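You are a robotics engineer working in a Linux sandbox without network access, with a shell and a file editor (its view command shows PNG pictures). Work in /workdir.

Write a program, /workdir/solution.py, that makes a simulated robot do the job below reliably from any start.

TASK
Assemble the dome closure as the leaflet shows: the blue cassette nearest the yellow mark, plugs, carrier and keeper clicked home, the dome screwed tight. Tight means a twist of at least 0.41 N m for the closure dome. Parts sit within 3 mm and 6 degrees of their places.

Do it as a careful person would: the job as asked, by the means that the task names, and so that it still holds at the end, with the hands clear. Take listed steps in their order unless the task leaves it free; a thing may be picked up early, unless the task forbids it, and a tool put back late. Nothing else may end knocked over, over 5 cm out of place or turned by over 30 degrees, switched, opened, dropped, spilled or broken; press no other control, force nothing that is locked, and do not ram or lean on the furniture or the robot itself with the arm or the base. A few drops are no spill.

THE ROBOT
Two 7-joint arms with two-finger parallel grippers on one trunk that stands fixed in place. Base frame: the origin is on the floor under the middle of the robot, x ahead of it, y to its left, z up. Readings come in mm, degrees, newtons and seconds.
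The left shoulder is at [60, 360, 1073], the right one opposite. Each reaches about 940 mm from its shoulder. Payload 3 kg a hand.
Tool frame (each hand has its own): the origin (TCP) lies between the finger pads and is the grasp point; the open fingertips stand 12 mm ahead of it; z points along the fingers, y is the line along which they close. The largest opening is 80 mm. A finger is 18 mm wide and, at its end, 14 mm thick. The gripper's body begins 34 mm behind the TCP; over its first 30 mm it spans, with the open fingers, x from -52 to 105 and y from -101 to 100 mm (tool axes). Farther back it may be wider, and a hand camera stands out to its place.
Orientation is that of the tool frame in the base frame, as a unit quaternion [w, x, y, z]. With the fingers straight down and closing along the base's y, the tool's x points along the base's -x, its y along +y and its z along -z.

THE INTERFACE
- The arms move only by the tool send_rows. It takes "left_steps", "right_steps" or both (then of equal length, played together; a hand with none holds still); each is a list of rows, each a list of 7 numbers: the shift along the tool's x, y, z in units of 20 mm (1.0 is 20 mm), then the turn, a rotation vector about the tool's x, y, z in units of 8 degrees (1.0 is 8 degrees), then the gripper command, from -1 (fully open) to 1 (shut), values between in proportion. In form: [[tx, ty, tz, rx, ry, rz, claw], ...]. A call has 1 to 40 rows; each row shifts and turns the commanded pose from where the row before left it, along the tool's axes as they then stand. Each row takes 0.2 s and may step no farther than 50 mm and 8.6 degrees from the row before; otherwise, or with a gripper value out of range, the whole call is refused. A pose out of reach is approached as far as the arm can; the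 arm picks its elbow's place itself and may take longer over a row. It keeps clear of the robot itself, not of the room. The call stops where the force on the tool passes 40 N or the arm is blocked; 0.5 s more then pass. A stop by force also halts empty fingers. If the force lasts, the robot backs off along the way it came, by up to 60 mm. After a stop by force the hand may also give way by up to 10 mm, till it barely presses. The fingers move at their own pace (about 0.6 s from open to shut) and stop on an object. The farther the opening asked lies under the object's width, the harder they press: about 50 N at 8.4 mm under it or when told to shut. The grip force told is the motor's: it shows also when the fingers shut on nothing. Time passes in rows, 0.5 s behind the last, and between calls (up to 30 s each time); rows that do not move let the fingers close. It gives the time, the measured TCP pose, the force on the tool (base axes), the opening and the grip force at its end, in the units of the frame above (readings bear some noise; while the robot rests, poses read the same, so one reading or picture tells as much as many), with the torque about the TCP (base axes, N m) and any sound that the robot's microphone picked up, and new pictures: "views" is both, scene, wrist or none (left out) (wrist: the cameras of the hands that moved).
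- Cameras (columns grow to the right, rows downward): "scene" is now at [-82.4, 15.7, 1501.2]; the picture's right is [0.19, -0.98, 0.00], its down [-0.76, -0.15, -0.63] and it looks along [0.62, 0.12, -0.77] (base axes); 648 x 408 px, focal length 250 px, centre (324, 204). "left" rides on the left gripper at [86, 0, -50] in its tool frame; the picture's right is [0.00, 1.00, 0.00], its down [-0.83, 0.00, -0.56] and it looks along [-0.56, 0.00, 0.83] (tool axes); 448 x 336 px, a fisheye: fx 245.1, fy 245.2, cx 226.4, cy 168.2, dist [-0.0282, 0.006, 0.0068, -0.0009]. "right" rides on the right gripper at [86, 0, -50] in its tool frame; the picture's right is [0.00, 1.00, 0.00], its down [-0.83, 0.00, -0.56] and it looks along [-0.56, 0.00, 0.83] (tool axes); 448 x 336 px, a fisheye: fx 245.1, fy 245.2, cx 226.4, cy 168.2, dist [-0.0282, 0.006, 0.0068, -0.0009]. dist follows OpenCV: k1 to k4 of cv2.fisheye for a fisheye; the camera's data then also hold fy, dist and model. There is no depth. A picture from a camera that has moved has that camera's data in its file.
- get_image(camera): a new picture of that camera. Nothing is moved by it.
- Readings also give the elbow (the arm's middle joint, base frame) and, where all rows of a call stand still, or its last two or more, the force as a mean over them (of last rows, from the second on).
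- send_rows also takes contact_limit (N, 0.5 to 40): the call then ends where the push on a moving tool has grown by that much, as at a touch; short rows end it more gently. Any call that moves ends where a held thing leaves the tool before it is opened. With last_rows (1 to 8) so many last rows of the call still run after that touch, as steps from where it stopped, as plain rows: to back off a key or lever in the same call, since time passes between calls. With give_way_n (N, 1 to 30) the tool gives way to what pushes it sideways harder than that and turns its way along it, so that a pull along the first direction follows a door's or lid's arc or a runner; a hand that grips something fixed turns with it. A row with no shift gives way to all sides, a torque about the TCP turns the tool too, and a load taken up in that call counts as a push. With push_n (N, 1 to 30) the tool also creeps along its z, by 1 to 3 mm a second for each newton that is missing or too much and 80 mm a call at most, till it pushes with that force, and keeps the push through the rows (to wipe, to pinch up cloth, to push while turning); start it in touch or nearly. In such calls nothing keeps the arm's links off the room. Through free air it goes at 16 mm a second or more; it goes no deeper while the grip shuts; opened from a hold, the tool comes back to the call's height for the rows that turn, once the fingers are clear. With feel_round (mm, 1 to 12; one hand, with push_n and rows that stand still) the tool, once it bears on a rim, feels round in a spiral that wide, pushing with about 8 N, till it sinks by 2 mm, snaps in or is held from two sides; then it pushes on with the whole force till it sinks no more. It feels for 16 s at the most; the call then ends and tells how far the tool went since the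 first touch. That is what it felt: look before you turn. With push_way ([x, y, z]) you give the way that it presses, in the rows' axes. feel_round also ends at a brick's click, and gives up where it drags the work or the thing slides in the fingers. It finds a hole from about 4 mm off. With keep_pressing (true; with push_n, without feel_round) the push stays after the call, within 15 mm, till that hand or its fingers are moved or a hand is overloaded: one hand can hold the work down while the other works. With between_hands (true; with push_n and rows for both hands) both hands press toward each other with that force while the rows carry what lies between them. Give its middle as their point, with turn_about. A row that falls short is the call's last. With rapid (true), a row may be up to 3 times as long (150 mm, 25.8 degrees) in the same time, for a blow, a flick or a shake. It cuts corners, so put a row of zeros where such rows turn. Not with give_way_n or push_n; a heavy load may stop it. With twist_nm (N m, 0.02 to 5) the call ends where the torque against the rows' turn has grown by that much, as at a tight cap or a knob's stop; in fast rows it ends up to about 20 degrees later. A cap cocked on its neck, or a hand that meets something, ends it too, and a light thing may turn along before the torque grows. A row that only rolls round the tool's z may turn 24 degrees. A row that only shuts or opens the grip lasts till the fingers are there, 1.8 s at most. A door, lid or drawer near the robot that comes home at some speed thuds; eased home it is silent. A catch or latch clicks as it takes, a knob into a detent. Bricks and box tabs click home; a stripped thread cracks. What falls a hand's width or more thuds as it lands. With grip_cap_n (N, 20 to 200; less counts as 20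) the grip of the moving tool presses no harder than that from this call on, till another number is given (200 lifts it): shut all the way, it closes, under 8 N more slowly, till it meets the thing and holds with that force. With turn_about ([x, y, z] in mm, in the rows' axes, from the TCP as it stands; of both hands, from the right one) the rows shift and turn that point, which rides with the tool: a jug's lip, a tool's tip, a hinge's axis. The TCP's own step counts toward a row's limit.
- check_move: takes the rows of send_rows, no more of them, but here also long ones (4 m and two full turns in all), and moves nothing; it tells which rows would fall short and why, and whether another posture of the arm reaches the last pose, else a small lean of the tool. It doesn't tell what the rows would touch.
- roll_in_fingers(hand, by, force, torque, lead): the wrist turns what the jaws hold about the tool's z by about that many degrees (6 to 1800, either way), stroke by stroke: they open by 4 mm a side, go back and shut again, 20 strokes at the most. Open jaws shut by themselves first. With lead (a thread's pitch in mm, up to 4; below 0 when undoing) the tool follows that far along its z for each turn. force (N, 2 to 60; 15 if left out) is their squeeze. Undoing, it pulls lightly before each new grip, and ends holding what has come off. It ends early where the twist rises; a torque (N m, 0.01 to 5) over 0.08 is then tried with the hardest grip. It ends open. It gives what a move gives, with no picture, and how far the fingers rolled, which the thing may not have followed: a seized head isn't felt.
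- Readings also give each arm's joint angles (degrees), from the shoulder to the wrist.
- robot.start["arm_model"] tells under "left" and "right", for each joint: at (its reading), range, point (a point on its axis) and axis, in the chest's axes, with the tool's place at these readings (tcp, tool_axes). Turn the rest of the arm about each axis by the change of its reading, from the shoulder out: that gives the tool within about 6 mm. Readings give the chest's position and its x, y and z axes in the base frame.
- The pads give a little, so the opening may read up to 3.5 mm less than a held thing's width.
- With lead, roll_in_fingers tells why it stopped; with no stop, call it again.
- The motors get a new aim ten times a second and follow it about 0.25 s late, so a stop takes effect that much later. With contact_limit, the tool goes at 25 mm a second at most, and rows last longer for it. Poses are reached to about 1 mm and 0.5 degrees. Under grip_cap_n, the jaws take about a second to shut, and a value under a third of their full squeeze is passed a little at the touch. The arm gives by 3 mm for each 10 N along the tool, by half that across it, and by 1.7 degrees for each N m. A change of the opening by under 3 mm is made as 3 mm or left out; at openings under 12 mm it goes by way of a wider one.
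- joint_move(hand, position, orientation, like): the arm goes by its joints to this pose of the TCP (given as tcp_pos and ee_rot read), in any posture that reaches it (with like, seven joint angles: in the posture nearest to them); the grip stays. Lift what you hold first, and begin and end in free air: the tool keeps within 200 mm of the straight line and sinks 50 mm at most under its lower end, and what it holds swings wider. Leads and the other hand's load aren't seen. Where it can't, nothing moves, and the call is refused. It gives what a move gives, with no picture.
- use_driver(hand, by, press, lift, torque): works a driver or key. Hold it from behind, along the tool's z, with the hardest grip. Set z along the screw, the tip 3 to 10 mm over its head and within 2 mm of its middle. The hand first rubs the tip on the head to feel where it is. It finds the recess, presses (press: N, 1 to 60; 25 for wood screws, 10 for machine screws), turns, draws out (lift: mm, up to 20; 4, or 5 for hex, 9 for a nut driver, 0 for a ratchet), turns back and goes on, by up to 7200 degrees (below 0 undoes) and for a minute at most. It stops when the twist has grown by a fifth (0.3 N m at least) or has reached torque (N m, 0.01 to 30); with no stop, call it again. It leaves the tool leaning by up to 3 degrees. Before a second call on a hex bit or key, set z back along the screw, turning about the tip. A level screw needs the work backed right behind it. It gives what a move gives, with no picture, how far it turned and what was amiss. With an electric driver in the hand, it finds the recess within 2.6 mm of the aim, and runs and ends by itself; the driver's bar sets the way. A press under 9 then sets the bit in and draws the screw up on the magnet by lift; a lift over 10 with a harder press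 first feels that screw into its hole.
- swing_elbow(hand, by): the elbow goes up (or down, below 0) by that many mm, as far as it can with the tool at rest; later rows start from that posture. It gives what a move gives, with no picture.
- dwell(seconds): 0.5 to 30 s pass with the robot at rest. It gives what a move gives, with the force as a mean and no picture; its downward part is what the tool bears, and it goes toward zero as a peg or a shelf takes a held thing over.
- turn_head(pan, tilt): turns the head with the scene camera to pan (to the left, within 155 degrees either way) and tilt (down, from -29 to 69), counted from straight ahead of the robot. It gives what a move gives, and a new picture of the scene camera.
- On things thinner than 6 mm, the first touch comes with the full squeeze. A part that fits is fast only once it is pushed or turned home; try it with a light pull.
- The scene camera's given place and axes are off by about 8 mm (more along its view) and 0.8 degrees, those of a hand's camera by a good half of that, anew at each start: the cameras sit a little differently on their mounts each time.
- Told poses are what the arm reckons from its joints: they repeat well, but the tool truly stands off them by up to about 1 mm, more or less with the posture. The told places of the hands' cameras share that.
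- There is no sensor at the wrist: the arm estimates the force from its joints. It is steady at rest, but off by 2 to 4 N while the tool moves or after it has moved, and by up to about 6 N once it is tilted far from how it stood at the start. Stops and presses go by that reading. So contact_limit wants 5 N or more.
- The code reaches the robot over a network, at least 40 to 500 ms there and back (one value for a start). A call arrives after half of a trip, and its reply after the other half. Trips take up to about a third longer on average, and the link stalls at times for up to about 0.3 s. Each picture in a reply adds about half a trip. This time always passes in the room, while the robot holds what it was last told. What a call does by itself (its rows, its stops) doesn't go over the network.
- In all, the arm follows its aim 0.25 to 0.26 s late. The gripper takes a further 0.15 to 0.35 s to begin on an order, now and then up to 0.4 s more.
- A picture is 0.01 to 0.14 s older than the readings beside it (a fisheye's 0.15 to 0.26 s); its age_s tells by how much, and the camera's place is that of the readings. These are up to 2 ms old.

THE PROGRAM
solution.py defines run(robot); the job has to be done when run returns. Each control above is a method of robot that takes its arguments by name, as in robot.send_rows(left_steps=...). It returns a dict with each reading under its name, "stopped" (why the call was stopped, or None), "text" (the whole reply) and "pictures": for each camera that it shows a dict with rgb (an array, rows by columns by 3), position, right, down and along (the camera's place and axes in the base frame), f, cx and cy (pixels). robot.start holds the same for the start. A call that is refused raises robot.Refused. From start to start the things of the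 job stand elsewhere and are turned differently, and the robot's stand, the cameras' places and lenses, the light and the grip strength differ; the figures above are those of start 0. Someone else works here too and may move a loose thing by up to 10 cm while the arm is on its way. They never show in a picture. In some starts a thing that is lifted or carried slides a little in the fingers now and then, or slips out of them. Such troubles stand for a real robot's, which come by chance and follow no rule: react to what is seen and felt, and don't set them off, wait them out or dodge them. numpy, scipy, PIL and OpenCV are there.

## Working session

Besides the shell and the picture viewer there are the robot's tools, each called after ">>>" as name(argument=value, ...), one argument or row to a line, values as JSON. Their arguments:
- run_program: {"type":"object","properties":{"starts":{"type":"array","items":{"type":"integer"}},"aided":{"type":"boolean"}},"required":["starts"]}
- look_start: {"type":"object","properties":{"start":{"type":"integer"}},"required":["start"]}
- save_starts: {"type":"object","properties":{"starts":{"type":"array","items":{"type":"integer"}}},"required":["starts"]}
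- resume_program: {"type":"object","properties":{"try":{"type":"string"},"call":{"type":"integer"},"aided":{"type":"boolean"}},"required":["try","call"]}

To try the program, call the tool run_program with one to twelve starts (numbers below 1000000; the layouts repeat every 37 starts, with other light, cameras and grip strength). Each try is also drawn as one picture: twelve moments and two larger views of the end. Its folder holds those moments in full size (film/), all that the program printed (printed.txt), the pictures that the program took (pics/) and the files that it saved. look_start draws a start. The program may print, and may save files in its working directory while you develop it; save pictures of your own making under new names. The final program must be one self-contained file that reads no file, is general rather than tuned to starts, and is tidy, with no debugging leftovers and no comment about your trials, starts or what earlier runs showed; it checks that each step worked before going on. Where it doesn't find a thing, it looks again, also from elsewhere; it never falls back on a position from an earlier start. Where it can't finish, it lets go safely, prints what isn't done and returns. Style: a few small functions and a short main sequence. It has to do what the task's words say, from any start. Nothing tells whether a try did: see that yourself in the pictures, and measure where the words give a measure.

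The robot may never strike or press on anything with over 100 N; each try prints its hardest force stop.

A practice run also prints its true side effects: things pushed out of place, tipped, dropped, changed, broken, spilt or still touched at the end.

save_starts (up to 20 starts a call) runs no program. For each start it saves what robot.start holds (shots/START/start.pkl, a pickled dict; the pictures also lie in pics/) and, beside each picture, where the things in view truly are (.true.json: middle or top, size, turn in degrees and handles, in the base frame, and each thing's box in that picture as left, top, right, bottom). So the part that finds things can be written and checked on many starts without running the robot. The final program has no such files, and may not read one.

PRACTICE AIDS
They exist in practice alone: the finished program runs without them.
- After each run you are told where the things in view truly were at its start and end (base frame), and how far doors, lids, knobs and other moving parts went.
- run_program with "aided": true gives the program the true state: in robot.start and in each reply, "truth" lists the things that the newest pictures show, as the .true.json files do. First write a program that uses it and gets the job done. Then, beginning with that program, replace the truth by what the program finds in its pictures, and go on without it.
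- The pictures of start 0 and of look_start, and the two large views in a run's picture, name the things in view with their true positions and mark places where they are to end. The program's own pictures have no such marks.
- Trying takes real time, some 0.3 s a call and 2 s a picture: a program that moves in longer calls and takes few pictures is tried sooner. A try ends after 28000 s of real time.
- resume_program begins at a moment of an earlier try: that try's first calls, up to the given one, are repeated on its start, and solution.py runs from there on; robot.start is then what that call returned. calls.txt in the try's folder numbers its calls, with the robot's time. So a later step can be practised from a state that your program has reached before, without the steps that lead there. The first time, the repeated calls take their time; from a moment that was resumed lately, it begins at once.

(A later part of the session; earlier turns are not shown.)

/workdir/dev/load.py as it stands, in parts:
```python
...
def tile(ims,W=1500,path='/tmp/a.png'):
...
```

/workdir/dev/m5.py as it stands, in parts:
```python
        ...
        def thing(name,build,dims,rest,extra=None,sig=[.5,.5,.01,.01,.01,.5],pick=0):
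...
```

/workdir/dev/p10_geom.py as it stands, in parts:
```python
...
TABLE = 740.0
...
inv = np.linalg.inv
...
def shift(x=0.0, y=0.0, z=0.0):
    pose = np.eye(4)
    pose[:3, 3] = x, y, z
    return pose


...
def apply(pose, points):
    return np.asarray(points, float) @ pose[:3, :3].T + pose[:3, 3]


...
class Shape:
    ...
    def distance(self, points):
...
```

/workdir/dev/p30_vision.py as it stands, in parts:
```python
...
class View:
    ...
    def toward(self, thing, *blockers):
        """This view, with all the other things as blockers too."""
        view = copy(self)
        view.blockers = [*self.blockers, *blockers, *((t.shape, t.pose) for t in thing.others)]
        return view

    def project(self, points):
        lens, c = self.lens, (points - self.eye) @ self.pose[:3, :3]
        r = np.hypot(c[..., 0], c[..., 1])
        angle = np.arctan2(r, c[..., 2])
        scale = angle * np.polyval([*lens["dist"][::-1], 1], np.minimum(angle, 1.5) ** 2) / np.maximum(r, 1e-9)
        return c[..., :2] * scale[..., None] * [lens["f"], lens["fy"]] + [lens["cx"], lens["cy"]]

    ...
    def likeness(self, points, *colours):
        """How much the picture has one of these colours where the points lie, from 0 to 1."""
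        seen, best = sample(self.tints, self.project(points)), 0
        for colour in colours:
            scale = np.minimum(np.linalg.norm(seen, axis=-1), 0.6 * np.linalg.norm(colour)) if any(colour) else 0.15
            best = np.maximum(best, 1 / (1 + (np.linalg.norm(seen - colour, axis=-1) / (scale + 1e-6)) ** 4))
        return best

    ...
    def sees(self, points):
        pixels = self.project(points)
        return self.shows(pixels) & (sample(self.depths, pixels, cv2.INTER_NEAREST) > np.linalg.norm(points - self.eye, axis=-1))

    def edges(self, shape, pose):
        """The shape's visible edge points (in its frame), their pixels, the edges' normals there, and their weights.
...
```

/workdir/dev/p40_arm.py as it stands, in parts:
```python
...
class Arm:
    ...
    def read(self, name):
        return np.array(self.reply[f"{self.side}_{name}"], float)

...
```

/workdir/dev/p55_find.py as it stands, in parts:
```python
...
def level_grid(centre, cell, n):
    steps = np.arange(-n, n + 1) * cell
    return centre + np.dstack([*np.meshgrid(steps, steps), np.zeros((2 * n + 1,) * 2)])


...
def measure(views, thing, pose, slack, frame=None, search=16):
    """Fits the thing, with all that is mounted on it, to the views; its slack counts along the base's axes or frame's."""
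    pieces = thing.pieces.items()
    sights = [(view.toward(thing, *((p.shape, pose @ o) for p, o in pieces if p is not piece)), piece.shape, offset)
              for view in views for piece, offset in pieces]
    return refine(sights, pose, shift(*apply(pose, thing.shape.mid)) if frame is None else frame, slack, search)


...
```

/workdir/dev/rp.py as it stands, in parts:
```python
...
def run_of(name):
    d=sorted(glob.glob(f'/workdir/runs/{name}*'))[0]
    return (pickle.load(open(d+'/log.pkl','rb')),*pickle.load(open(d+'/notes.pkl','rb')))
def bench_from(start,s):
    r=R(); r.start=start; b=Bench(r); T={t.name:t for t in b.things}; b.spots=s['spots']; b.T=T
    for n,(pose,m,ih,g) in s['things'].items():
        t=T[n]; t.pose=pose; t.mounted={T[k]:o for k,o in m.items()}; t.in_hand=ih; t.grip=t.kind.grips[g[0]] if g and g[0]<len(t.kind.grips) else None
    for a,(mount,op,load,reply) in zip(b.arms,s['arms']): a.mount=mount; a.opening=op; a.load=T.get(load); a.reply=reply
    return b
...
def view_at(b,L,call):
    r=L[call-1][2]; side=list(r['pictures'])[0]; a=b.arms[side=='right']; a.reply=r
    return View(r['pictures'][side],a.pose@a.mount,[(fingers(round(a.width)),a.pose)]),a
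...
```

```bash
cd /workdir/dev; cat p80_screw.py x_truth.py x_log.py x5.py x_chaos.py x_lab.py rp.py
```

```text
# ---------------------------------------------------------------- screwing the dome on

SWEEP = Shape(cyl(125, 208, 300), cyl(75, 300, 480))
PITCH, SCREWED = 3, 32  # the thread's pitch, and the height of the dome's rim when it is down
TIGHT = 0.7  # N m; well over the 0.41 asked for, since the arms read a twist only roughly


def forearm(way):
    return np.linspace(*way.arm.chain.forward(way.angles[None])[1][0, 3:5], 20)


def screw_ways(bench):
    """A way to hold one of the base's lugs and one for the other hand to turn the knob, well apart; None if none."""
    base, dome, knob, pairs = bench.base, bench.dome, bench.dome.kind.grips[0], []
    tools = [dome.pose @ like @ knob.pose for like in ROUND]
    for hold in pickups(bench.arms, base, base.pose):
        turner = next(arm for arm in bench.arms if arm is not hold.arm)
        free = HAND.gap(hold.tool, SWEEP, base.pose) > 25 and np.hypot(*(forearm(hold) - dome.middle)[:, :2].T).min() > 190
        way = free and best_way(turner, dome, knob, tools, knob.opening, 150)
        gap = np.linalg.norm(forearm(hold)[:, None] - forearm(way), axis=2).min() if way else 0
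        if gap > 195 and hold.cost + way.cost < 1.5:
            pairs.append((hold.cost + way.cost - min(gap, 260) / 100, hold, way))
    return min(pairs, key=itemgetter(0))[1:] if pairs else None


def twist(holder, turner):
    """The twist between the hands about the turning one's axis, as they read it at rest."""
    torques = []
    for arm in (turner, holder):
        arm.order(arm.robot.dwell, seconds=0.5)
        lever = (arm.pose - turner.pose)[:3, 3] / 1000
        torques.append(arm.read("torque")[2] + np.cross(lever, arm.read("mean force"))[2])
    note('twist', np.round(torques, 2))
    return (torques[0] - torques[1]) / 2


def spin_down(turner):
    """Turns the knob stroke by stroke till the twist rises."""
    for _ in range(4):
        turner.order(turner.robot.roll_in_fingers, hand=turner.side, by=900, force=20, torque=0.45, lead=PITCH)
        say(turner, 'rolled')
        if "twist at the wrist rose" in turner.reply["text"]:
            return
        if turner.width < 30:
            raise Trouble("the dome's knob isn't held")
    raise Trouble("the dome doesn't come to a stop")


def tighten(holder, turner):
    """Turns the knob on by half degrees till the twist is reached."""
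    slack = twist(holder, turner)
    turner.grip(0, grip_cap_n=200)
    for _ in range(30):
        if twist(holder, turner) - slack > TIGHT:
            return
        turner.send([[0, 0, 0, 0, 0, 0.5]])
    raise Trouble("the twist doesn't rise")


def gauge(view, base, dome, sunk=0.0):
    """Measures the dome's height on the base, after the knob was felt to sink by so much."""
    expected = lifted(dome.pose, -sunk)
    fit = measure([view], dome, expected, [2, 2, 5, 1, 1, 1])
    note('dome', 'down', fit, expected)
    height = (fit.pose if fit.quality > 0.25 else expected)[2, 3] - TABLE
    base.mounted[dome] = shift(z=np.clip(height, SCREWED, dome.seat[2, 3]))
    base.put(base.pose)
    return height


def screw(bench, dome):
    """Holds the base with one hand and screws the dome down with the other; returns whether it is tight."""
    base, ways = bench.base, screw_ways(bench)
    if not ways:
        return slide_base(bench, lambda: screw_ways(bench))
    hold, way = ways
    turner, knob = way.arm, inv(dome.pose) @ way.tool
    hold_lug(bench, hold)
    turner.travel(lifted(way.tool, 150), way.angles)
    turner.move(lifted(way.tool, 50))
    turner.grip(way.grip.opening)
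    view = turner.look()
    gauge(view, base, dome)
    track(view, base)
    grip = dome.pose @ knob
    turner.move(grip, pace=5, contact_limit=10)
    spin_down(turner)
    sunk = (grip - turner.pose)[2, 3]
    tighten(hold.arm, turner)
    let_go(turner)
    height = gauge(turner.look(), base, dome, sunk)
    if height > SCREWED + 3.5:
        turner.move(turner.pose @ shift(z=50), pace=5, contact_limit=10)
        turner.order(turner.robot.roll_in_fingers, hand=turner.side, by=-90 - max(sunk, 0) / PITCH * 360, force=40, lead=-PITCH)
        turner.grip(way.grip.opening)
        raise Trouble("the dome has stuck before it was down")
    turner.move(lifted(turner.pose, 100))
    clear_hands(bench)
    return True


# ---------------------------------------------------------------- the job

def run(robot):
    bench = Bench(robot)
    try:
        for arm in bench.arms:
            arm.calibrate()
        bench.take_stock()
        for part in bench.parts:
            persist(bench, advance, part)
        persist(bench, screw, bench.dome)
        print("The closure is assembled and its dome is tight.")
    except Trouble as trouble:
        missing = [f"the {part.name} isn't set in" for part in bench.parts if part not in bench.base.mounted]
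        print(f"Stopped: {trouble}. Not done: " + ", ".join(missing + ["the dome isn't screwed tight."]))
        with suppress(Trouble):
            clear_hands(bench)

# dev only: truth -> poses
def truth_pose(t):
    n=t['name']; c=np.array(t['centre'],float); Y=turn(z=t['yaw']); lying=t['tilt']>45
    if n=='closure base': return 'base',shift(c[0],c[1],TABLE)@Y
    if n=='slotted stand': return 'stand',shift(c[0],c[1],TABLE)@Y
    if n=='leaflet': return 'leaflet',shift(c[0],c[1],TABLE)@Y@shift(y=-97)@turn(x=-29.5)
    if n=='sealing ring': return 'ring',shift(*c)@Y@shift(z=-4)
    if n=='port plug': return 'plug',(shift(c[0],c[1],TABLE+7.9)@Y@turn(y=-90) if lying else shift(*c)@Y)@shift(z=-10.7)
    if n=='cassette carrier': return 'carrier',shift(*c)@Y@(turn(x=90) if lying else np.eye(4))@shift(z=-34)
    if n=='cassette keeper': return 'keeper',shift(*c)@Y@shift(z=-7)
    if n=='closure dome': return 'dome',shift(*c)@Y@(turn(x=-90) if lying else np.eye(4))@shift(z=-72)
    if 'splice' in n: return n.split()[0],shift(*c)@Y@shift(z=-40)
    return None,None
def things_from(truth):
    out={}; things=[]
    for t in truth:
        n,p=truth_pose(t)
        if n is None: continue
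        kind='cassette' if n in('green','blue','orange') else n
        if n=='plug': n='plug1' if 'plug0' in out else 'plug0'
        out[n]=Thing(things,n,kind,COL[n]); out[n].pose=p
    return out
def show(T): return np.r_[T[:3,3],turn_between(np.eye(4),T)].round(1)

COL=dict(leaflet=WHITE,base=BLACK,dome=BLACK,green=GREEN,blue=BLUE,orange=ORANGE,carrier=GREY,ring=ORANGE,keeper=WHITE,plug0=RED,plug1=RED,stand=BLACK)

import pickle
LOG=[]; NOTES=[]; BENCH=[]
class Spy:
    def __init__(s,r): s.r=r; s.start=r.start; s.Refused=r.Refused; s.n=0
    def __getattr__(s,name):
        f=getattr(s.r,name)
        def g(**k):
            r=f(**k); s.n+=1; LOG.append((name,k,r)); return r
        return g
def save_log():
    pickle.dump(LOG,open('log.pkl','wb'))
    pickle.dump((dict(BENCH[0].arms[0].robot.start),NOTES),open('notes.pkl','wb'))
def say(arm,tag=''):
    r=arm.reply
    extra=[l for l in r['text'].split('\n') if not l.startswith(('t:','left_','right_','chest','head pan','truth','left joints allow','right joints allow','stops so far')) and l.strip()]
    print(f"[{arm.robot.n}] {tag} {arm.read('tcp_pos')} F{np.array(r.get(arm.side+'_mean force',arm.read('contact_force'))).round(0)} w{arm.width}",' | '.join(e.split('): ')[-1][:30] if e.startswith('stopped in') else e[:200] for e in extra))
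def true_of(name):
    key={'base':'closure base','stand':'slotted stand','carrier':'carrier','keeper':'keeper'}.get(name,'plug' if 'plug' in name else name.split()[0])
    return [t for t in (LOG[-1][2].get('truth') or []) if key in t['name']]
def tell(*a): pass
_init=Bench.__init__
def _new(self,r): _init(self,r); BENCH.append(self)
Bench.__init__=_new
def snapshot():
    b=BENCH[0]
    return dict(n=len(LOG),spots=b.spots,things={t.name:(t.pose,{p.name:o for p,o in t.mounted.items()},t.in_hand,[i for i,g in enumerate(t.kind.grips) if g is t.grip]) for t in b.things},
        arms=[(a.mount,a.opening,a.load and a.load.name,{k:v for k,v in a.reply.items() if k not in('pictures','truth','arm_model')}) for a in b.arms])
def note(*a):
    a=list(a); rec=None
    for i,f in enumerate(a):
        if isinstance(f,Fit):
            old=a[i+1]; fr=a[i+2] if len(a)>i+2 else None
            d=show(f.pose) if old is None else np.r_[(f.pose-old)[:3,3],turn_between(old,f.pose)].round(1) if fr is None else show(inv(fr)@f.pose@inv(old)@fr)
            th=[t for t in BENCH[0].things if t.name==a[0]][0]; mid=apply(f.pose,th.shape.mid)
            tr=sorted(true_of(a[0]),key=lambda t:np.linalg.norm(mid-t['centre']))
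            err=f"E{(mid-tr[0]['centre']).round(0)}" if tr and a[0]!='leaflet' else ''
            rec=(a[0],a[1],tuple(f),old,tr[:1]); a=a[:i]+[f'q{f.quality:.2f} n{f.count}',d,err]; break
    NOTES.append((rec or str(a[0]),snapshot()))
    print(f' {len(LOG)}',*a,flush=True)

_run=run
def run(robot):
    import sys,builtins
    np.set_printoptions(precision=2,suppress=True,linewidth=200)
    out=sys.stdout; f=open('out.txt','w'); sys.stdout=f
    try: _run(Spy(robot))
    finally:
        sys.stdout=out; f.close(); save_log()
        print(''.join(l[:110].rstrip()+'\n' for l in open('out.txt') if l.rstrip().endswith('again') and not l.startswith((' ','[')) or l.startswith(('Stopped','The clo'))))

# dev only: let parts fall now and then, to practise picking them up again
import random
CHAOS=dict(left={}, rng=None, fuse=None)
_order=Arm.order
def order(self,control,**k):
    if CHAOS['rng'] is None: CHAOS['rng']=random.Random(int(sum(self.robot.start['left_tcp_pos'])*10))
    rng=CHAOS['rng']; part=self.load
    if part is None or self.opening!=0: CHAOS['fuse']=None
    elif CHAOS['fuse'] is None:
        p=0.9 if 'cassette' in part.name else 0.5
        CHAOS['fuse']=rng.choice([0,1,2,3,3,3,4,4]) if CHAOS['left'].setdefault(part.name,1) and rng.random()<p else 99
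    elif CHAOS['fuse']<50: CHAOS['fuse']-=1
    if part is not None and CHAOS['fuse'] is not None and CHAOS['fuse']<=0 and (self.pose[2,3]-CHAOS.get('z',0))>20:
        CHAOS['left'][part.name]=0; CHAOS['fuse']=99
        if 'position' in k:
            a=self.pose; t=rng.uniform(.1,.9); g=shift(*(np.array(k['position'])-a[:3,3])*t)@a
            self.glide(g)
        w=self.width; claw=1-(w+8)/40
        _order(self,self.robot.send_rows,**{self.side+'_steps':[[0]*6+[claw]]*3})
        note('CHAOS',part.name,show(part.pose))
        raise Trouble('dropped on purpose')
    if 'grip_cap_n' in k: CHAOS['z']=self.pose[2,3]
    return _order(self,control,**k)
Arm.order=order
_persist=persist
def persist(bench,step,part):
    try: _persist(bench,step,part)
    except Trouble as e:
        tr=[(t['name'],t['centre'],t['tilt']) for _,_,r in LOG[-200:] for t in (r.get('truth') or []) if part.name.split()[-1 if 'plug' in part.name else 0] in t['name']]
        raise Trouble(f'{part.name} FAILED {tr[-1:]}')

def run(robot):
    import random
    rng=random.Random(int(sum(robot.start['left_tcp_pos'])*10)); bench=Bench(robot); data=[]
    for arm in bench.arms: arm.calibrate()
    bench.take_stock(); rest=[bench.keeper,bench.carrier,*bench.plugs,bench.ring,bench.dome]; rng.shuffle(rest)
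    for part in bench.cassettes+rest[:4]:
        try:
            sought=bench.stand if part in bench.stand.mounted else part
            bench.search(sought)
            move=plan(bench.arms,part,lifted(bench.base.pose@part.seat,part.kind.drop),stages(part,bench.spots))
            if not move: continue
            arm=move.pick.arm; take(bench,move.pick,part)
            target=bench.base.middle if part in bench.cassettes or rng.random()<.5 else bench.stand.middle
            d=(target-part.middle)*[1,1,0]; n=np.linalg.norm(d)
            d=apply(turn(z=rng.uniform(-40,40)),d/n*rng.uniform(10,110)) if part in bench.cassettes else d+[rng.gauss(0,35),rng.gauss(0,35),0]
            goal=shift(*d)@lifted(arm.pose,rng.uniform(10,35)); ang,st=arm.chain.postures(goal[None])
            if np.isfinite(st[0]):
                goal=lifted(goal,arm.headroom(goal,arm.chain.forward(ang)[1][0])); arm.travel(goal)
            held=part.pose; arm.load=None; arm.grip(arm.width+6); arm.grip(arm.width+6); arm.glide(lifted(arm.pose,40)); part.pose=None
            key='plug' if 'plug' in part.name else part.name.split()[0]; mid=apply(held,part.shape.mid)
            bench.look_at(mid); tr=sorted([t for t in arm.robot.r and LOG[-1][2]['truth'] if key in t['name']],key=lambda t:np.linalg.norm(mid-t['centre']))
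            if not tr or tr[0]['centre'][2]<700: continue
            calls=[len(LOG)]; p=np.array(tr[0]['centre'])+[rng.gauss(0,6),rng.gauss(0,6),0]
            for h in (0,120,240):
                if bench.look_at(p,[h-30,h,h+30]): calls.append(len(LOG))
            note('LAB',part.name,tr[0]['centre'],tr[0]['tilt'],calls)
            data.append(dict(name=part.name,held=held,truth=tr[0],calls=calls,snap=snapshot()))
        except Trouble as e:
            print(part.name,e,'again'); 
            with suppress(Trouble): clear_hands(bench)
    pickle.dump(data,open('lab.pkl','wb'))
    print('Stopped:',[(d['name'][:5],round(d['truth']['centre'][2]-740),d['truth']['tilt']) for d in data])
# offline replay helpers: L,start,N=run_of(name); b=bench_at(start,N,call); v=view_at(b,L,call)
exec(open('/workdir/dev/load.py').read()); exec(open('/workdir/dev/x_truth.py').read())
import sys
def say(*a): pass
class R: Refused=Exception
def run_of(name):
    d=sorted(glob.glob(f'/workdir/runs/{name}*'))[0]
    return (pickle.load(open(d+'/log.pkl','rb')),*pickle.load(open(d+'/notes.pkl','rb')))
def bench_from(start,s):
    r=R(); r.start=start; b=Bench(r); T={t.name:t for t in b.things}; b.spots=s['spots']; b.T=T
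    for n,(pose,m,ih,g) in s['things'].items():
        t=T[n]; t.pose=pose; t.mounted={T[k]:o for k,o in m.items()}; t.in_hand=ih; t.grip=t.kind.grips[g[0]] if g and g[0]<len(t.kind.grips) else None
    for a,(mount,op,load,reply) in zip(b.arms,s['arms']): a.mount=mount; a.opening=op; a.load=T.get(load); a.reply=reply
    return b
def bench_at(start,N,call): return bench_from(start,[s for _,s in N if s['n']>=call][0] if N[-1][1]['n']>=call else N[-1][1])
def view_at(b,L,call):
    r=L[call-1][2]; side=list(r['pictures'])[0]; a=b.arms[side=='right']; a.reply=r
    return View(r['pictures'][side],a.pose@a.mount,[(fingers(round(a.width)),a.pose)]),a
def overlay(v,items,sc=4,pad=25):
    im=cv2.resize(v.lens['rgb'][...,::-1].copy(),None,fx=sc,fy=sc,interpolation=cv2.INTER_CUBIC); im=(255*(im/255.)**0.7).astype(np.uint8); P=[]
    for shape,pose,c in items:
        px=v.edges(shape,pose)[1]; P+=list(px)
        for p in px: cv2.circle(im,tuple(np.int32((p+.5)*sc)),1,c,-1)
    if not P: return im[::-sc,::-sc]
    lo=np.maximum(np.min(P,0)-pad,0).astype(int)*sc; hi=(np.max(P,0)+pad).astype(int)*sc
    return im[lo[1]:hi[1],lo[0]:hi[0]][::-1,::-1]
def gi(th,g): return [i for i,h in enumerate(th.kind.grips) if h is g][0]
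```

```bash
cd /workdir/dev; export OMP_NUM_THREADS=1 OPENBLAS_NUM_THREADS=1; cat load.py; tail -5 rp.py; cat pv.py; python - <<'E'
import pickle,glob
for d in sorted(glob.glob('/workdir/runs/040*')):
    try: D=pickle.load(open(d+'/lab.pkl','rb'))
    except Exception as e: print(d,e); continue
    for x in D: print(d[-3:],x['name'],x['truth']['centre'],x['truth']['tilt'],x['truth']['yaw'],x['calls'])
print(D[0]['truth'])
E
```

```text
import pickle,time,json,glob
for f in sorted(glob.glob('/workdir/dev/p[0-9]*.py')): exec(open(f).read())
np.set_printoptions(precision=2,suppress=True,linewidth=200)
def start_of(s): return pickle.load(open(f'/workdir/shots/{s}/start.pkl','rb'))
def things_of(s):
    th={}
    for c in ['scene','left','right']:
        for t in json.load(open(f'/workdir/shots/{s}/pics/000_{c}.true.json'))['things']: th[(t['name'],tuple(t['centre']))]=t
    return list(th.values())
def tile(ims,W=1500,path='/tmp/a.png'):
    rows=[[]]
    for im in ims:
        if rows[-1] and sum(i.shape[1] for i in rows[-1])+im.shape[1]>W: rows.append([])
        rows[-1].append(im)
    W=max(sum(i.shape[1] for i in r) for r in rows); out=[]
    for r in rows:
        H=max(i.shape[0] for i in r); R=np.hstack([np.pad(i,((0,H-i.shape[0]),(0,0),(0,0))) for i in r]); out.append(np.pad(R,((0,0),(0,W-R.shape[1]),(0,0))))
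    cv2.imwrite(path,np.vstack(out))
def note(*a): pass
        for p in px: cv2.circle(im,tuple(np.int32((p+.5)*sc)),1,c,-1)
    if not P: return im[::-sc,::-sc]
    lo=np.maximum(np.min(P,0)-pad,0).astype(int)*sc; hi=(np.max(P,0)+pad).astype(int)*sc
    return im[lo[1]:hi[1],lo[0]:hi[0]][::-1,::-1]
def gi(th,g): return [i for i,h in enumerate(th.kind.grips) if h is g][0]
# pv.py RUN calls... : pictures with the believed things drawn in
exec(open('/workdir/dev/rp.py').read())
L,start,N=run_of(sys.argv[1]); ims=[]
for c in map(int,sys.argv[2:]):
    b=bench_at(start,N,c); v,a=view_at(b,L,c); im=cv2.resize(v.lens['rgb'][...,::-1].copy(),None,fx=1.5,fy=1.5,interpolation=cv2.INTER_CUBIC); im=(255*(im/255.)**0.75).astype(np.uint8)
    for t in b.things:
        if t.pose is not None and t is not b.leaflet:
            for p in v.toward(t).edges(t.shape,t.pose)[1][::2]: cv2.circle(im,tuple(np.int32((p+.5)*1.5)),0,(0,255,0),-1)
    im=im[::-1,::-1].copy(); cv2.putText(im,str(c),(5,20),0,.7,(0,0,255),2); ims.append(im)
tile(ims,1400)
120 green cassette [478.0, 61.0, 764.0] 90 133.0 [104, 110, 116, 123]
120 orange cassette [532.0, 172.0, 743.0] 90 -47.0 [154, 160, 166, 182]
120 blue cassette [453.0, 131.0, 756.0] 90 -47.0 [213, 219, 235, 241]
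120 second plug [688.0, -1.0, 748.0] 90 -3.0 [287, 294, 303, 310]
120 keeper [395.0, 54.0, 747.0] 180 59.0 [363, 369, 378, 386]
120 carrier [369.0, 171.0, 768.0] 90 -11.0 [419, 425, 441, 448]
121 green cassette [545.0, 269.0, 780.0] 0 -59.0 [92, 98, 105, 114]
121 orange cassette [620.0, 259.0, 780.0] 0 -58.0 [144, 149, 156, 165]
121 blue cassette [629.0, 267.0, 749.0] 90 -60.0 [202, 209, 215, 225]
121 first plug [640.0, 317.0, 748.0] 90 45.0 [292, 297, 304, 314]
121 second plug [519.0, 354.0, 777.0] 180 -2.0 [351, 360, 367, 376]
121 keeper [665.0, 2.0, 747.0] 0 67.0 [414, 420, 427, 434]
122 green cassette [567.0, 114.0, 764.0] 90 146.0 [104, 110, 116, 123]
122 orange cassette [511.0, 202.0, 788.0] 0 -34.0 [154, 160, 167, 183]
122 blue cassette [545.0, 77.0, 765.0] 90 56.0 [212, 217, 226, 233]
122 ring [668.0, 34.0, 776.0] 43 136.0 [275, 281, 288, 305]
122 dome [567.0, 68.0, 794.0] 96 -145.0 [338, 344, 361, 368]
122 second plug [453.0, 203.0, 759.0] 180 -158.0 [431, 436, 446, 462]
123 green cassette [580.0, 117.0, 780.0] 0 -83.0 [105, 113, 122, 139]
123 orange cassette [574.0, 105.0, 780.0] 0 -83.0 [168, 173, 182, 189]
123 blue cassette [599.0, 98.0, 764.0] 90 96.0 [219, 225, 242, 249]
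123 second plug [579.0, 192.0, 756.0] 90 52.0 [294, 300, 316, 322]
123 first plug [843.0, -41.0, 748.0] 90 32.0 [364, 381]
123 dome [594.0, 56.0, 793.0] 100 158.0 [456, 462, 469, 476]
124 green cassette [452.0, 83.0, 780.0] 1 -38.0 [103, 109, 116, 132]
124 orange cassette [522.0, 170.0, 780.0] 1 -38.0 [172, 178, 185, 201]
124 blue cassette [413.0, 120.0, 757.0] 90 65.0 [231, 237, 247, 254]
124 dome [725.0, 160.0, 786.0] 90 177.0 [298, 315, 324, 331]
124 carrier [633.0, 145.0, 755.0] 90 137.0 [363, 368, 377, 384]
124 keeper [531.0, 184.0, 753.0] 180 25.0 [424, 432, 439, 455]
124 ring [565.0, 72.0, 781.0] 33 -28.0 [496, 502, 509, 526]
125 green cassette [554.0, 162.0, 743.0] 90 -55.0 [96, 101, 110, 118]
125 orange cassette [624.0, 264.0, 788.0] 0 -60.0 [148, 154, 161, 170]
125 blue cassette [567.0, 140.0, 749.0] 91 -52.0 [201, 207, 223, 230]
125 second plug [435.0, 101.0, 748.0] 90 68.0 [269, 274, 283, 291]
125 carrier [841.0, 186.0, 755.0] 90 -101.0 [321, 327, 336, 342]
125 first plug [602.0, 247.0, 756.0] 90 10.0 [375, 384, 394, 400]
125 ring [579.0, 274.0, 760.0] 18 -147.0 [451, 456, 462, 472]
126 green cassette [649.0, 115.0, 743.0] 90 24.0 [95, 101, 110, 117]
126 orange cassette [738.0, 163.0, 743.0] 90 -42.0 [147, 152, 159, 168]
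126 blue cassette [666.0, 132.0, 760.0] 88 10.0 [199, 206, 223, 229]
126 ring [609.0, 184.0, 759.0] 10 -40.0 [261, 268, 275, 282]
126 dome [856.0, 113.0, 787.0] 90 36.0 [326, 335]
126 keeper [736.0, -126.0, 747.0] 0 114.0 [372, 378, 385, 391]
126 carrier [448.0, 114.0, 755.0] 90 128.0 [431, 436, 445, 453]
127 green cassette [458.0, 145.0, 743.0] 90 -63.0 [144, 152, 160, 167]
127 orange cassette [453.0, 252.0, 748.0] 97 -105.0 [208, 213, 220, 229]
127 blue cassette [534.0, 205.0, 788.0] 0 -71.0 [258, 264, 280, 286]
127 second plug [577.0, 116.0, 748.0] 90 55.0 [331, 337, 354, 361]
127 dome [577.0, -173.0, 787.0] 90 -4.0 [388, 394, 401, 417]
127 carrier [676.0, 261.0, 755.0] 90 -70.0 [461, 477, 484, 493]
127 ring [557.0, 197.0, 773.0] 4 36.0 [525, 541, 547, 554]
{'name': 'green splice cassette', 'centre': [458.0, 145.0, 743.0], 'size': [49.0, 6.0, 80.0], 'yaw': -63.0, 'tilt': 90, 'foot_top_z': [740.0, 746.0]}
```

```bash
cd /workdir/dev; export OMP_NUM_THREADS=1 OPENBLAS_NUM_THREADS=1; cat w12.py; timeout 500 python w12.py 2>&1 | tail -40
```

```text
exec(open('/workdir/dev/rp.py').read())
np.set_printoptions(precision=0,suppress=True,linewidth=220)
nruns=0
for f in sorted(glob.glob('/workdir/runs/03*/notes.pkl')):
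    name=f.split('/')[-2]; L,start,N=run_of(name); nruns+=1
    for i,(n,k,r) in enumerate(L):
        if 'left the tool' in (r['stopped'] or ''):
            side='left' if 'left_steps' in k else 'right' if 'right_steps' in k else k.get('hand')
            s=[s for _,s in N if s['n']<=i+1][-1]; load=s['arms'][side=='right'][2] or [x for x in N if x[1]['n']>i][0][1]['arms'][side=='right'][2]
            g=max(j for j in range(i) if 'grip_cap_n' in L[j][1])
            key=(load or '?').split()[0] if 'plug' not in (load or '') else 'plug'
            P=np.array(r[side+'_tcp_pos']); after=[t for x in L[i+3:i+60] for t in (x[2].get('truth') or []) if key in t['name']]
            t=min(after[:6],key=lambda t:np.linalg.norm(np.array(t['centre'])[:2]-P[:2]),default=None)
            print(name,i+1,load,n[:5],f"{r['t']-L[g][2]['t']:.0f}s after grip, moved",P-L[g][2][side+'_tcp_pos'],'->',t and (t['centre'],t.get('tilt')))
print(nruns)
030_start41 45 ring send_ 5s after grip, moved [20. 26. 50.] -> ([376.0, -229.0, 744.0], 0)
031_start41 77 first plug send_ 5s after grip, moved [28. -2. 50.] -> ([299.0, -10.0, 748.0], 90)
031_start41 174 carrier send_ 6s after grip, moved [63. 32. 69.] -> ([322.0, -78.0, 755.0], 90)
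031_start41 260 carrier send_ 6s after grip, moved [33. 30. 62.] -> ([394.0, -116.0, 755.0], 90)
031_start41 465 None send_ 1s after grip, moved [-0. -0. 41.] -> None
031_start52 47 None send_ 2s after grip, moved [-0. -0. 45.] -> None
034_start39 111 first plug joint 8s after grip, moved [-20.  54.  32.] -> ([498.0, -12.0, 751.0], 180)
034_start55 357 None send_ 1s after grip, moved [-1. -0. 36.] -> None
036_start55 85 ring joint 10s after grip, moved [ 24. 225.  86.] -> ([575.0, 95.0, 779.0], 13)
037_start68 519 dome joint 6s after grip, moved [-24.  27.  63.] -> ([802.0, -73.0, 787.0], 90)
037_start72 131 first plug joint 10s after grip, moved [-218.   29.   61.] -> ([445.0, 186.0, 748.0], 90)
038_start81 238 carrier joint 20s after grip, moved [  7. -77.  88.] -> ([499.0, -2.0, 755.0], 90)
038_start81 336 green cassette joint 7s after grip, moved [-50. -40.  70.] -> ([375.0, 247.0, 764.0], 90)
038_start85 232 None send_ 2s after grip, moved [-1.  0. 45.] -> None
038_start88 89 ring send_ 13s after grip, moved [ 32. 235.  60.] -> ([708.0, 138.0, 768.0], 0)
038_start96 94 ring joint 6s after grip, moved [15. 37. 78.] -> ([407.0, -170.0, 744.0], 0)
66
```

```bash
cd /workdir/dev; export OMP_NUM_THREADS=1 OPENBLAS_NUM_THREADS=1; cat > lab.py <<'E'
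# lab data -> labcases.pkl (compact: pictures, snapshots)
exec(open('/workdir/dev/rp.py').read())
import os
def build():
    out=[]
    for d in sorted(glob.glob('/workdir/runs/040*')):
        L,start,N=run_of(d.split('/')[-1]); start={k:v for k,v in start.items() if k not in('pictures','truth')}
        for x in pickle.load(open(d+'/lab.pkl','rb')):
            x['start']=start; x['run']=d[-3:]; x['replies']=[L[c-1] for c in x['calls']]
            out.append(x)
    pickle.dump(out,open('/workdir/dev/labcases.pkl','wb'))
if not os.path.exists('/workdir/dev/labcases.pkl'): build()
C=pickle.load(open('/workdir/dev/labcases.pkl','rb'))
def case(i):
    x=C[i]; b=bench_from(x['start'],x['snap']); vs=[view_at(b,x['replies'],k+1)[0] for k in range(len(x['calls']))]
    return b,b.T[x['name']],vs,x
def crop(v,p,r=55,sc=3,items=()):
    im=cv2.resize(v.lens['rgb'][...,::-1].copy(),None,fx=sc,fy=sc,interpolation=cv2.INTER_CUBIC); im=(255*(im/255.)**0.7).astype(np.uint8)
    for shape,pose,c in items:
        for q in v.edges(shape,pose)[1]: cv2.circle(im,tuple(np.int32((q+.5)*sc)),1,c,-1)
    q=v.project(np.array(p,float)); im=np.pad(im,((r*sc,r*sc),(r*sc,r*sc),(0,0))); q=np.clip(q,0,[447,335]).astype(int)*sc
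    return im[q[1]:q[1]+2*r*sc,q[0]:q[0]+2*r*sc][::-1,::-1].copy()
E
cat > y1.py <<'E'
exec(open('/workdir/dev/lab.py').read())
ims=[]
for i in eval(sys.argv[1]):
    b,t,vs,x=case(i); im=crop(vs[1],x['truth']['centre'],r=75,sc=1); im=cv2.resize(im,None,fx=1.4,fy=1.4,interpolation=cv2.INTER_CUBIC); cv2.putText(im,f"{i} {x['name'][:6]} {x['truth']['centre'][2]-740:.0f}",(3,15),0,.5,(0,0,255),2); ims.append(im)
tile(ims,1700)
E
python y1.py "range(len(C))"
```

```text
(no output)
```

View /tmp/a.png

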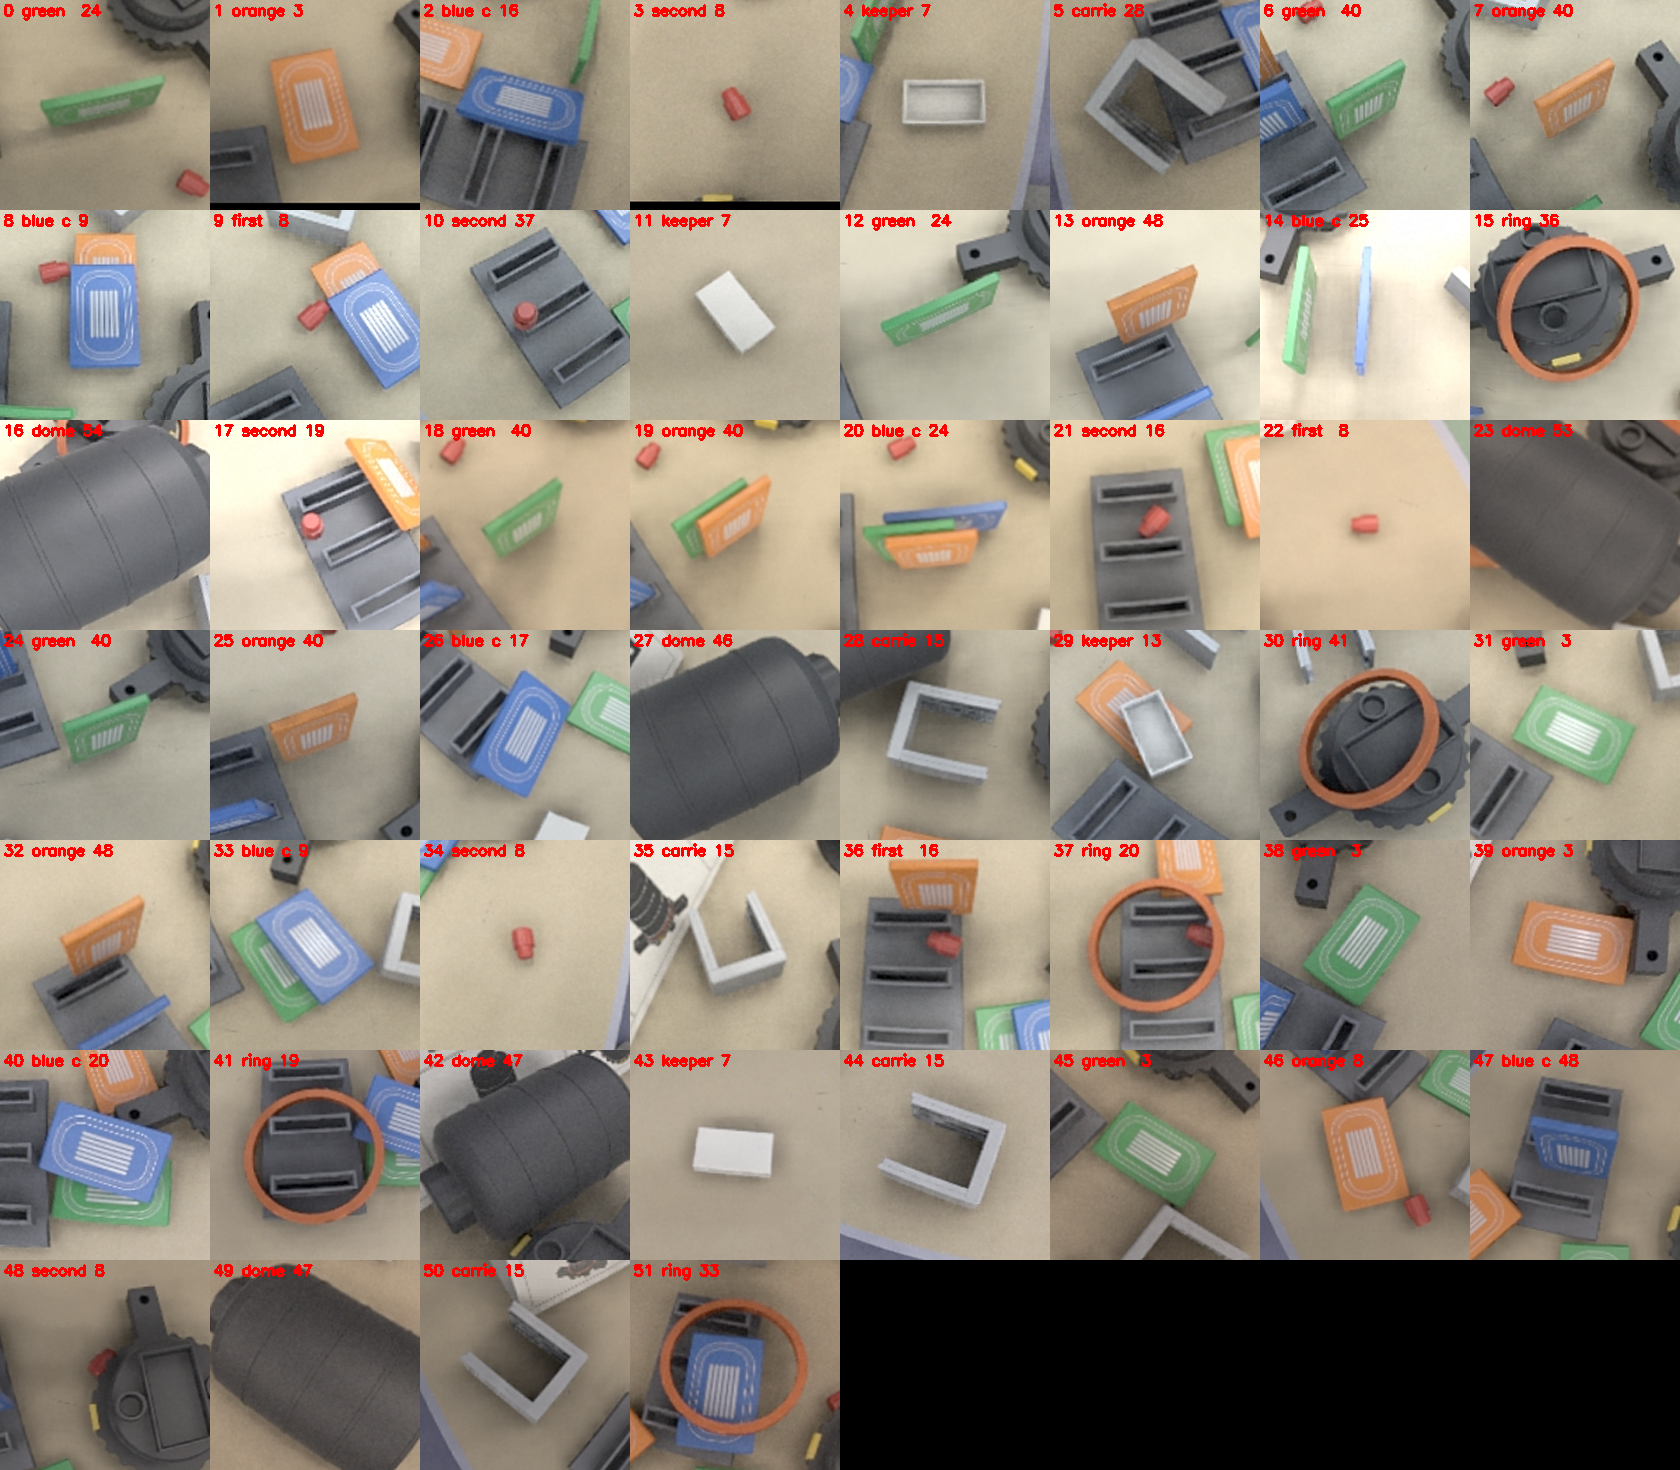

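```bash
cd /workdir/dev; export OMP_NUM_THREADS=1 OPENBLAS_NUM_THREADS=1; mkdir -p /workdir/bak8; cp p[0-9]*.py /workdir/bak8/; cat > y_t.py <<'E'
from scipy.ndimage import map_coordinates
def filling(views, thing, points):
    each = [np.where(view.sees(points), view.likeness(points, thing.colour), 0.5) for view in views]
    return (np.mean(each, 0) + np.min(each, 0)) / 2

def tumbled(views, thing, point, most=10):
    shape, rng = thing.shape, np.random.default_rng(0)
    cell = (np.linalg.norm(shape.half) + 35) / 32
    grid = np.vstack([level_grid([*point[:2], TABLE + k * cell], cell, 32) for k in range(56)])
    fill = filling(views, thing, grid)
    for other in thing.others:
        some = fill > 0.2
        fill[some] *= other.shape.distance(apply(inv(other.pose), grid[some])) > -1
    points = rng.choice(shape.cloud, 120) - shape.mid
    likely = fill.ravel() ** 6
    turns = Rotation.random(4000, random_state=0)
    places = rng.choice(grid.reshape(-1, 3), len(turns), p=likely / likely.sum()) - turns.apply(rng.choice(points, len(turns)))

    def score(turns, places):
        cells = ((points @ turns.as_matrix().transpose(0, 2, 1) + places[:, None] - grid[0, 0]) / cell).T[::-1]
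        return map_coordinates(fill.reshape(56, 65, 65), cells, order=1).mean(0)

    for spread in np.geomspace(0.3, 0.04, 9):
        scores = score(turns, places)
        for _ in range(6):
            t = Rotation.from_rotvec(rng.normal(size=places.shape) * spread) * turns
            p = places + rng.normal(size=places.shape) * spread * shape.half.max() * 0.6
            s = score(t, p)
            better = s > scores
            q = np.where(better[:, None], t.as_quat(), turns.as_quat()); turns = Rotation.from_quat(q)
            places[better], scores[better] = p[better], s[better]
        keep = np.argsort(-scores)[:int(len(scores) * 0.6)]
        turns, places, scores = turns[keep], places[keep], scores[keep]
    out = []
    for s, t, p in zip(scores, turns.as_matrix(), places):
        pose = shift(*p); pose[:3, :3] = t
        out.append((s, pose @ shift(*-shape.mid)))
    return out[:most]
E
cat > y2.py <<'E'
exec(open('/workdir/dev/lab.py').read()); exec(open('/workdir/dev/y_t.py').read())
ims=[]; rng=np.random.default_rng(1)
for i in eval(sys.argv[1]):
    b,t,vs,x=case(i); vs=vs[-3:]; c=np.array(x['truth']['centre']); t0=time.time(); W=[v.toward(t) for v in vs]
    G=tumbled(W,t,c+rng.normal(size=3)*8,20); t1=time.time(); F=[]
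    for s,p in G:
        f=measure(vs,t,p,[3,3,3,6,6,6]); f=measure(vs,t,f.pose,[2,2,2,4,4,4],search=0); fl=filling(W,t,apply(f.pose,t.shape.cloud)[None]).mean()
        F.append((f.quality+fl+0.15*np.log(f.count+1),f,fl,s,p))
    m,f,fl,s,p=max(F,key=itemgetter(0)); tilt=np.degrees(np.arccos(f.pose[2,2]))
    print(i,x['name'][:7].ljust(7),f"hull {G[0][0]:.2f} e{np.linalg.norm(apply(G[0][1],t.shape.mid)-c):4.1f} | q{f.quality:.2f} fill {fl:.2f} n{f.count}",'E',(apply(f.pose,t.shape.mid)-c).round(1),f"tilt {tilt:.0f}/{x['truth']['tilt']}  {t1-t0:.1f}s {time.time()-t1:.1f}s",flush=True)
    im=crop(vs[0],c,r=52 if 'plug' not in t.name else 26,sc=2 if 'plug' not in t.name else 4,items=[(t.shape,f.pose,(0,255,255))]); cv2.putText(im,f"{i}",(3,15),0,.5,(0,0,255),2); ims.append(im)
tile(ims,1700,sys.argv[2])
E
(python y2.py "range(26)" /tmp/a.png > /tmp/a.txt 2>&1 &  python y2.py "range(26,52)" /tmp/b.png > /tmp/b.txt 2>&1; wait); cat /tmp/a.txt /tmp/b.txt
```

```text
0 green c hull 0.68 e 2.9 | q0.59 fill 0.67 n467 E [-0.1 -0.4  0.1] tilt 90/90  1.4s 3.0s
1 orange  hull 0.53 e27.2 | q0.39 fill 0.49 n434 E [-9.8 12.5 21.4] tilt 91/90  1.3s 3.0s
2 blue ca hull 0.72 e14.2 | q0.42 fill 0.70 n428 E [-8.   9.1  5.4] tilt 80/90  1.5s 3.5s
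3 second  hull 0.62 e16.3 | q0.36 fill 0.61 n432 E [-2.9  1.4 12.8] tilt 168/90  1.5s 3.6s
4 keeper  hull 0.20 e68.7 | q0.31 fill 0.12 n536 E [-52.2 -48.4  14.6] tilt 70/180  1.6s 3.6s
5 carrier hull 0.36 e82.6 | q0.24 fill 0.34 n973 E [-47.3  44.2  52.7] tilt 23/90  1.5s 4.6s
6 green c hull 0.45 e13.8 | q0.61 fill 0.43 n513 E [-0.9 -1.3 -0.5] tilt 1/0  1.8s 3.7s
7 orange  hull 0.48 e 8.3 | q0.64 fill 0.45 n513 E [-0.7 -0.2 -0.8] tilt 1/0  1.7s 4.1s
8 blue ca hull 0.66 e23.1 | q0.53 fill 0.58 n477 E [-7.1 12.5 16.5] tilt 87/90  1.6s 3.5s
9 first p hull 0.49 e 7.1 | q0.57 fill 0.58 n404 E [-3.5  0.9  7.4] tilt 170/90  1.3s 3.4s
10 second  hull 0.82 e 1.6 | q0.65 fill 0.82 n456 E [-1.  -1.2 -0.7] tilt 176/180  1.7s 3.4s
11 keeper  hull 0.38 e23.0 | q0.38 fill 0.39 n520 E [ 2.4 -5.9 20.9] tilt 98/0  1.5s 3.3s
12 green c hull 0.69 e 6.4 | q0.76 fill 0.66 n478 E [-0.1  0.1  1.8] tilt 90/90  1.6s 4.1s
13 orange  hull 0.37 e 2.9 | q0.65 fill 0.37 n514 E [0.6 1.1 0.6] tilt 180/0  1.4s 2.8s
14 blue ca hull 0.36 e20.1 | q0.55 fill 0.31 n494 E [-6.1  4.  10.1] tilt 115/90  1.4s 2.7s
15 ring    hull 0.46 e 2.8 | q0.71 fill 0.39 n1016 E [ 0.5 -0.1  1.3] tilt 137/43  1.5s 7.4s
16 dome    hull 0.48 e169.4 | q0.24 fill 0.43 n271 E [-76.9 -59.1 133.9] tilt 137/96  1.8s 3.8s
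17 second  hull 0.84 e 1.1 | q0.65 fill 0.86 n457 E [-1.   0.6 -0.2] tilt 176/180  1.4s 3.6s
18 green c hull 0.38 e24.0 | q0.34 fill 0.35 n514 E [ 0.6 -0.1 14.5] tilt 1/0  1.5s 3.6s
19 orange  hull 0.38 e14.6 | q0.41 fill 0.33 n481 E [-5.1  6.  12.5] tilt 20/0  1.7s 3.3s
20 blue ca hull 0.63 e 7.1 | q0.41 fill 0.58 n492 E [-0.3  3.1 11.7] tilt 96/90  1.7s 3.2s
21 second  hull 0.94 e 4.0 | q0.42 fill 0.92 n459 E [ 2.8 -2.4  2.7] tilt 178/90  1.4s 3.8s
22 first p hull 0.89 e 4.1 | q0.50 fill 0.83 n313 E [ 1.  -3.1  4.7] tilt 157/90  1.3s 2.3s
23 dome    hull 0.73 e 5.4 | q0.66 fill 0.72 n659 E [ 0.5 -0.1 -0.7] tilt 101/100  1.6s 5.2s
24 green c hull 0.36 e18.2 | q0.32 fill 0.34 n514 E [ 0.6 -1.  11.8] tilt 176/1  1.3s 3.0s
25 orange  hull 0.40 e 4.8 | q0.68 fill 0.34 n481 E [ 0.  -0.6 -1.2] tilt 179/1  1.3s 2.8s
26 blue ca hull 0.62 e15.1 | q0.40 fill 0.61 n404 E [ 4.9 13.5  5.8] tilt 76/90  1.3s 2.8s
27 dome    hull 0.50 e173.2 | q0.17 fill 0.47 n320 E [-97.5  70.1 133.7] tilt 88/90  1.4s 3.7s
28 carrier hull 0.14 e86.9 | q0.23 fill 0.33 n636 E [-52.3 -73.   10.9] tilt 85/90  1.4s 6.8s
29 keeper  hull 0.31 e16.9 | q0.39 fill 0.30 n560 E [-2.3  8.3 14.9] tilt 93/180  1.4s 3.3s
30 ring    hull 0.40 e38.8 | q0.50 fill 0.34 n845 E [ 0.2 -3.2 -6.3] tilt 40/33  1.6s 6.0s
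31 green c hull 0.38 e39.5 | q0.25 fill 0.38 n516 E [-27.9  -8.5  27.4] tilt 160/90  1.6s 3.4s
32 orange  hull 0.46 e 4.3 | q0.70 fill 0.44 n447 E [-0.3  0.5 -1.3] tilt 0/0  1.5s 3.5s
33 blue ca hull 0.81 e22.3 | q0.42 fill 0.82 n470 E [-11.6   9.2   5.9] tilt 73/91  1.7s 3.3s
34 second  hull 0.81 e 4.4 | q0.53 fill 0.81 n470 E [ 2.4 -0.6  4.4] tilt 175/90  1.5s 3.7s
35 carrier hull 0.31 e56.8 | q0.50 fill 0.31 n504 E [33.3 42.6 -1.7] tilt 97/90  1.5s 4.7s
36 first p hull 0.84 e 4.9 | q0.37 fill 0.79 n421 E [ 1.3 -4.8  2. ] tilt 162/90  1.8s 3.6s
37 ring    hull 0.79 e 2.7 | q0.68 fill 0.81 n1047 E [-0.3  0.5  0.6] tilt 19/18  1.4s 6.0s
38 green c hull 0.50 e27.9 | q0.49 fill 0.47 n516 E [-14.8  -6.   23.2] tilt 88/90  1.7s 3.8s
39 orange  hull 0.49 e47.0 | q0.31 fill 0.46 n404 E [-15.5 -25.8  37.1] tilt 158/90  1.7s 4.3s
40 blue ca hull 0.80 e16.2 | q0.56 fill 0.78 n459 E [13.4  3.9  3.4] tilt 90/88  1.7s 3.8s
41 ring    hull 0.57 e 3.1 | q0.70 fill 0.55 n1036 E [-1.   0.5  0.2] tilt 169/10  1.2s 5.6s
42 dome    hull 0.98 e19.4 | q0.66 fill 0.96 n349 E [-0.1 -0.1  0.2] tilt 91/90  1.4s 4.1s
43 keeper  hull 0.94 e11.3 | q0.49 fill 0.86 n509 E [-0.1  1.7 10.7] tilt 47/0  1.4s 3.3s
44 carrier hull 0.16 e77.2 | q0.13 fill 0.15 n954 E [-33.3  43.2  13. ] tilt 34/90  1.4s 4.0s
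45 green c hull 0.61 e27.1 | q0.45 fill 0.61 n454 E [-1.4 -0.   2.6] tilt 84/90  1.6s 3.6s
46 orange  hull 0.54 e22.3 | q0.38 fill 0.49 n491 E [ 1.8 13.6 16.4] tilt 96/97  1.7s 3.6s
47 blue ca hull 0.86 e 4.7 | q0.63 fill 0.86 n378 E [ 0.1 -0.  -1.2] tilt 1/0  1.7s 2.9s
48 second  hull 0.73 e 4.7 | q0.29 fill 0.70 n282 E [-0.7 -0.1  3.1] tilt 151/90  1.2s 4.4s
49 dome    hull 0.82 e 3.8 | q0.79 fill 0.80 n519 E [-0.  -0.2  0. ] tilt 90/90  1.4s 5.0s
50 carrier hull 0.32 e 8.7 | q0.52 fill 0.32 n984 E [ 0.5 -0.5 -2.1] tilt 86/90  1.3s 4.1s
51 ring    hull 0.58 e 2.2 | q0.65 fill 0.59 n1038 E [-0.2  0.7  0.6] tilt 175/4  1.4s 4.1s
```

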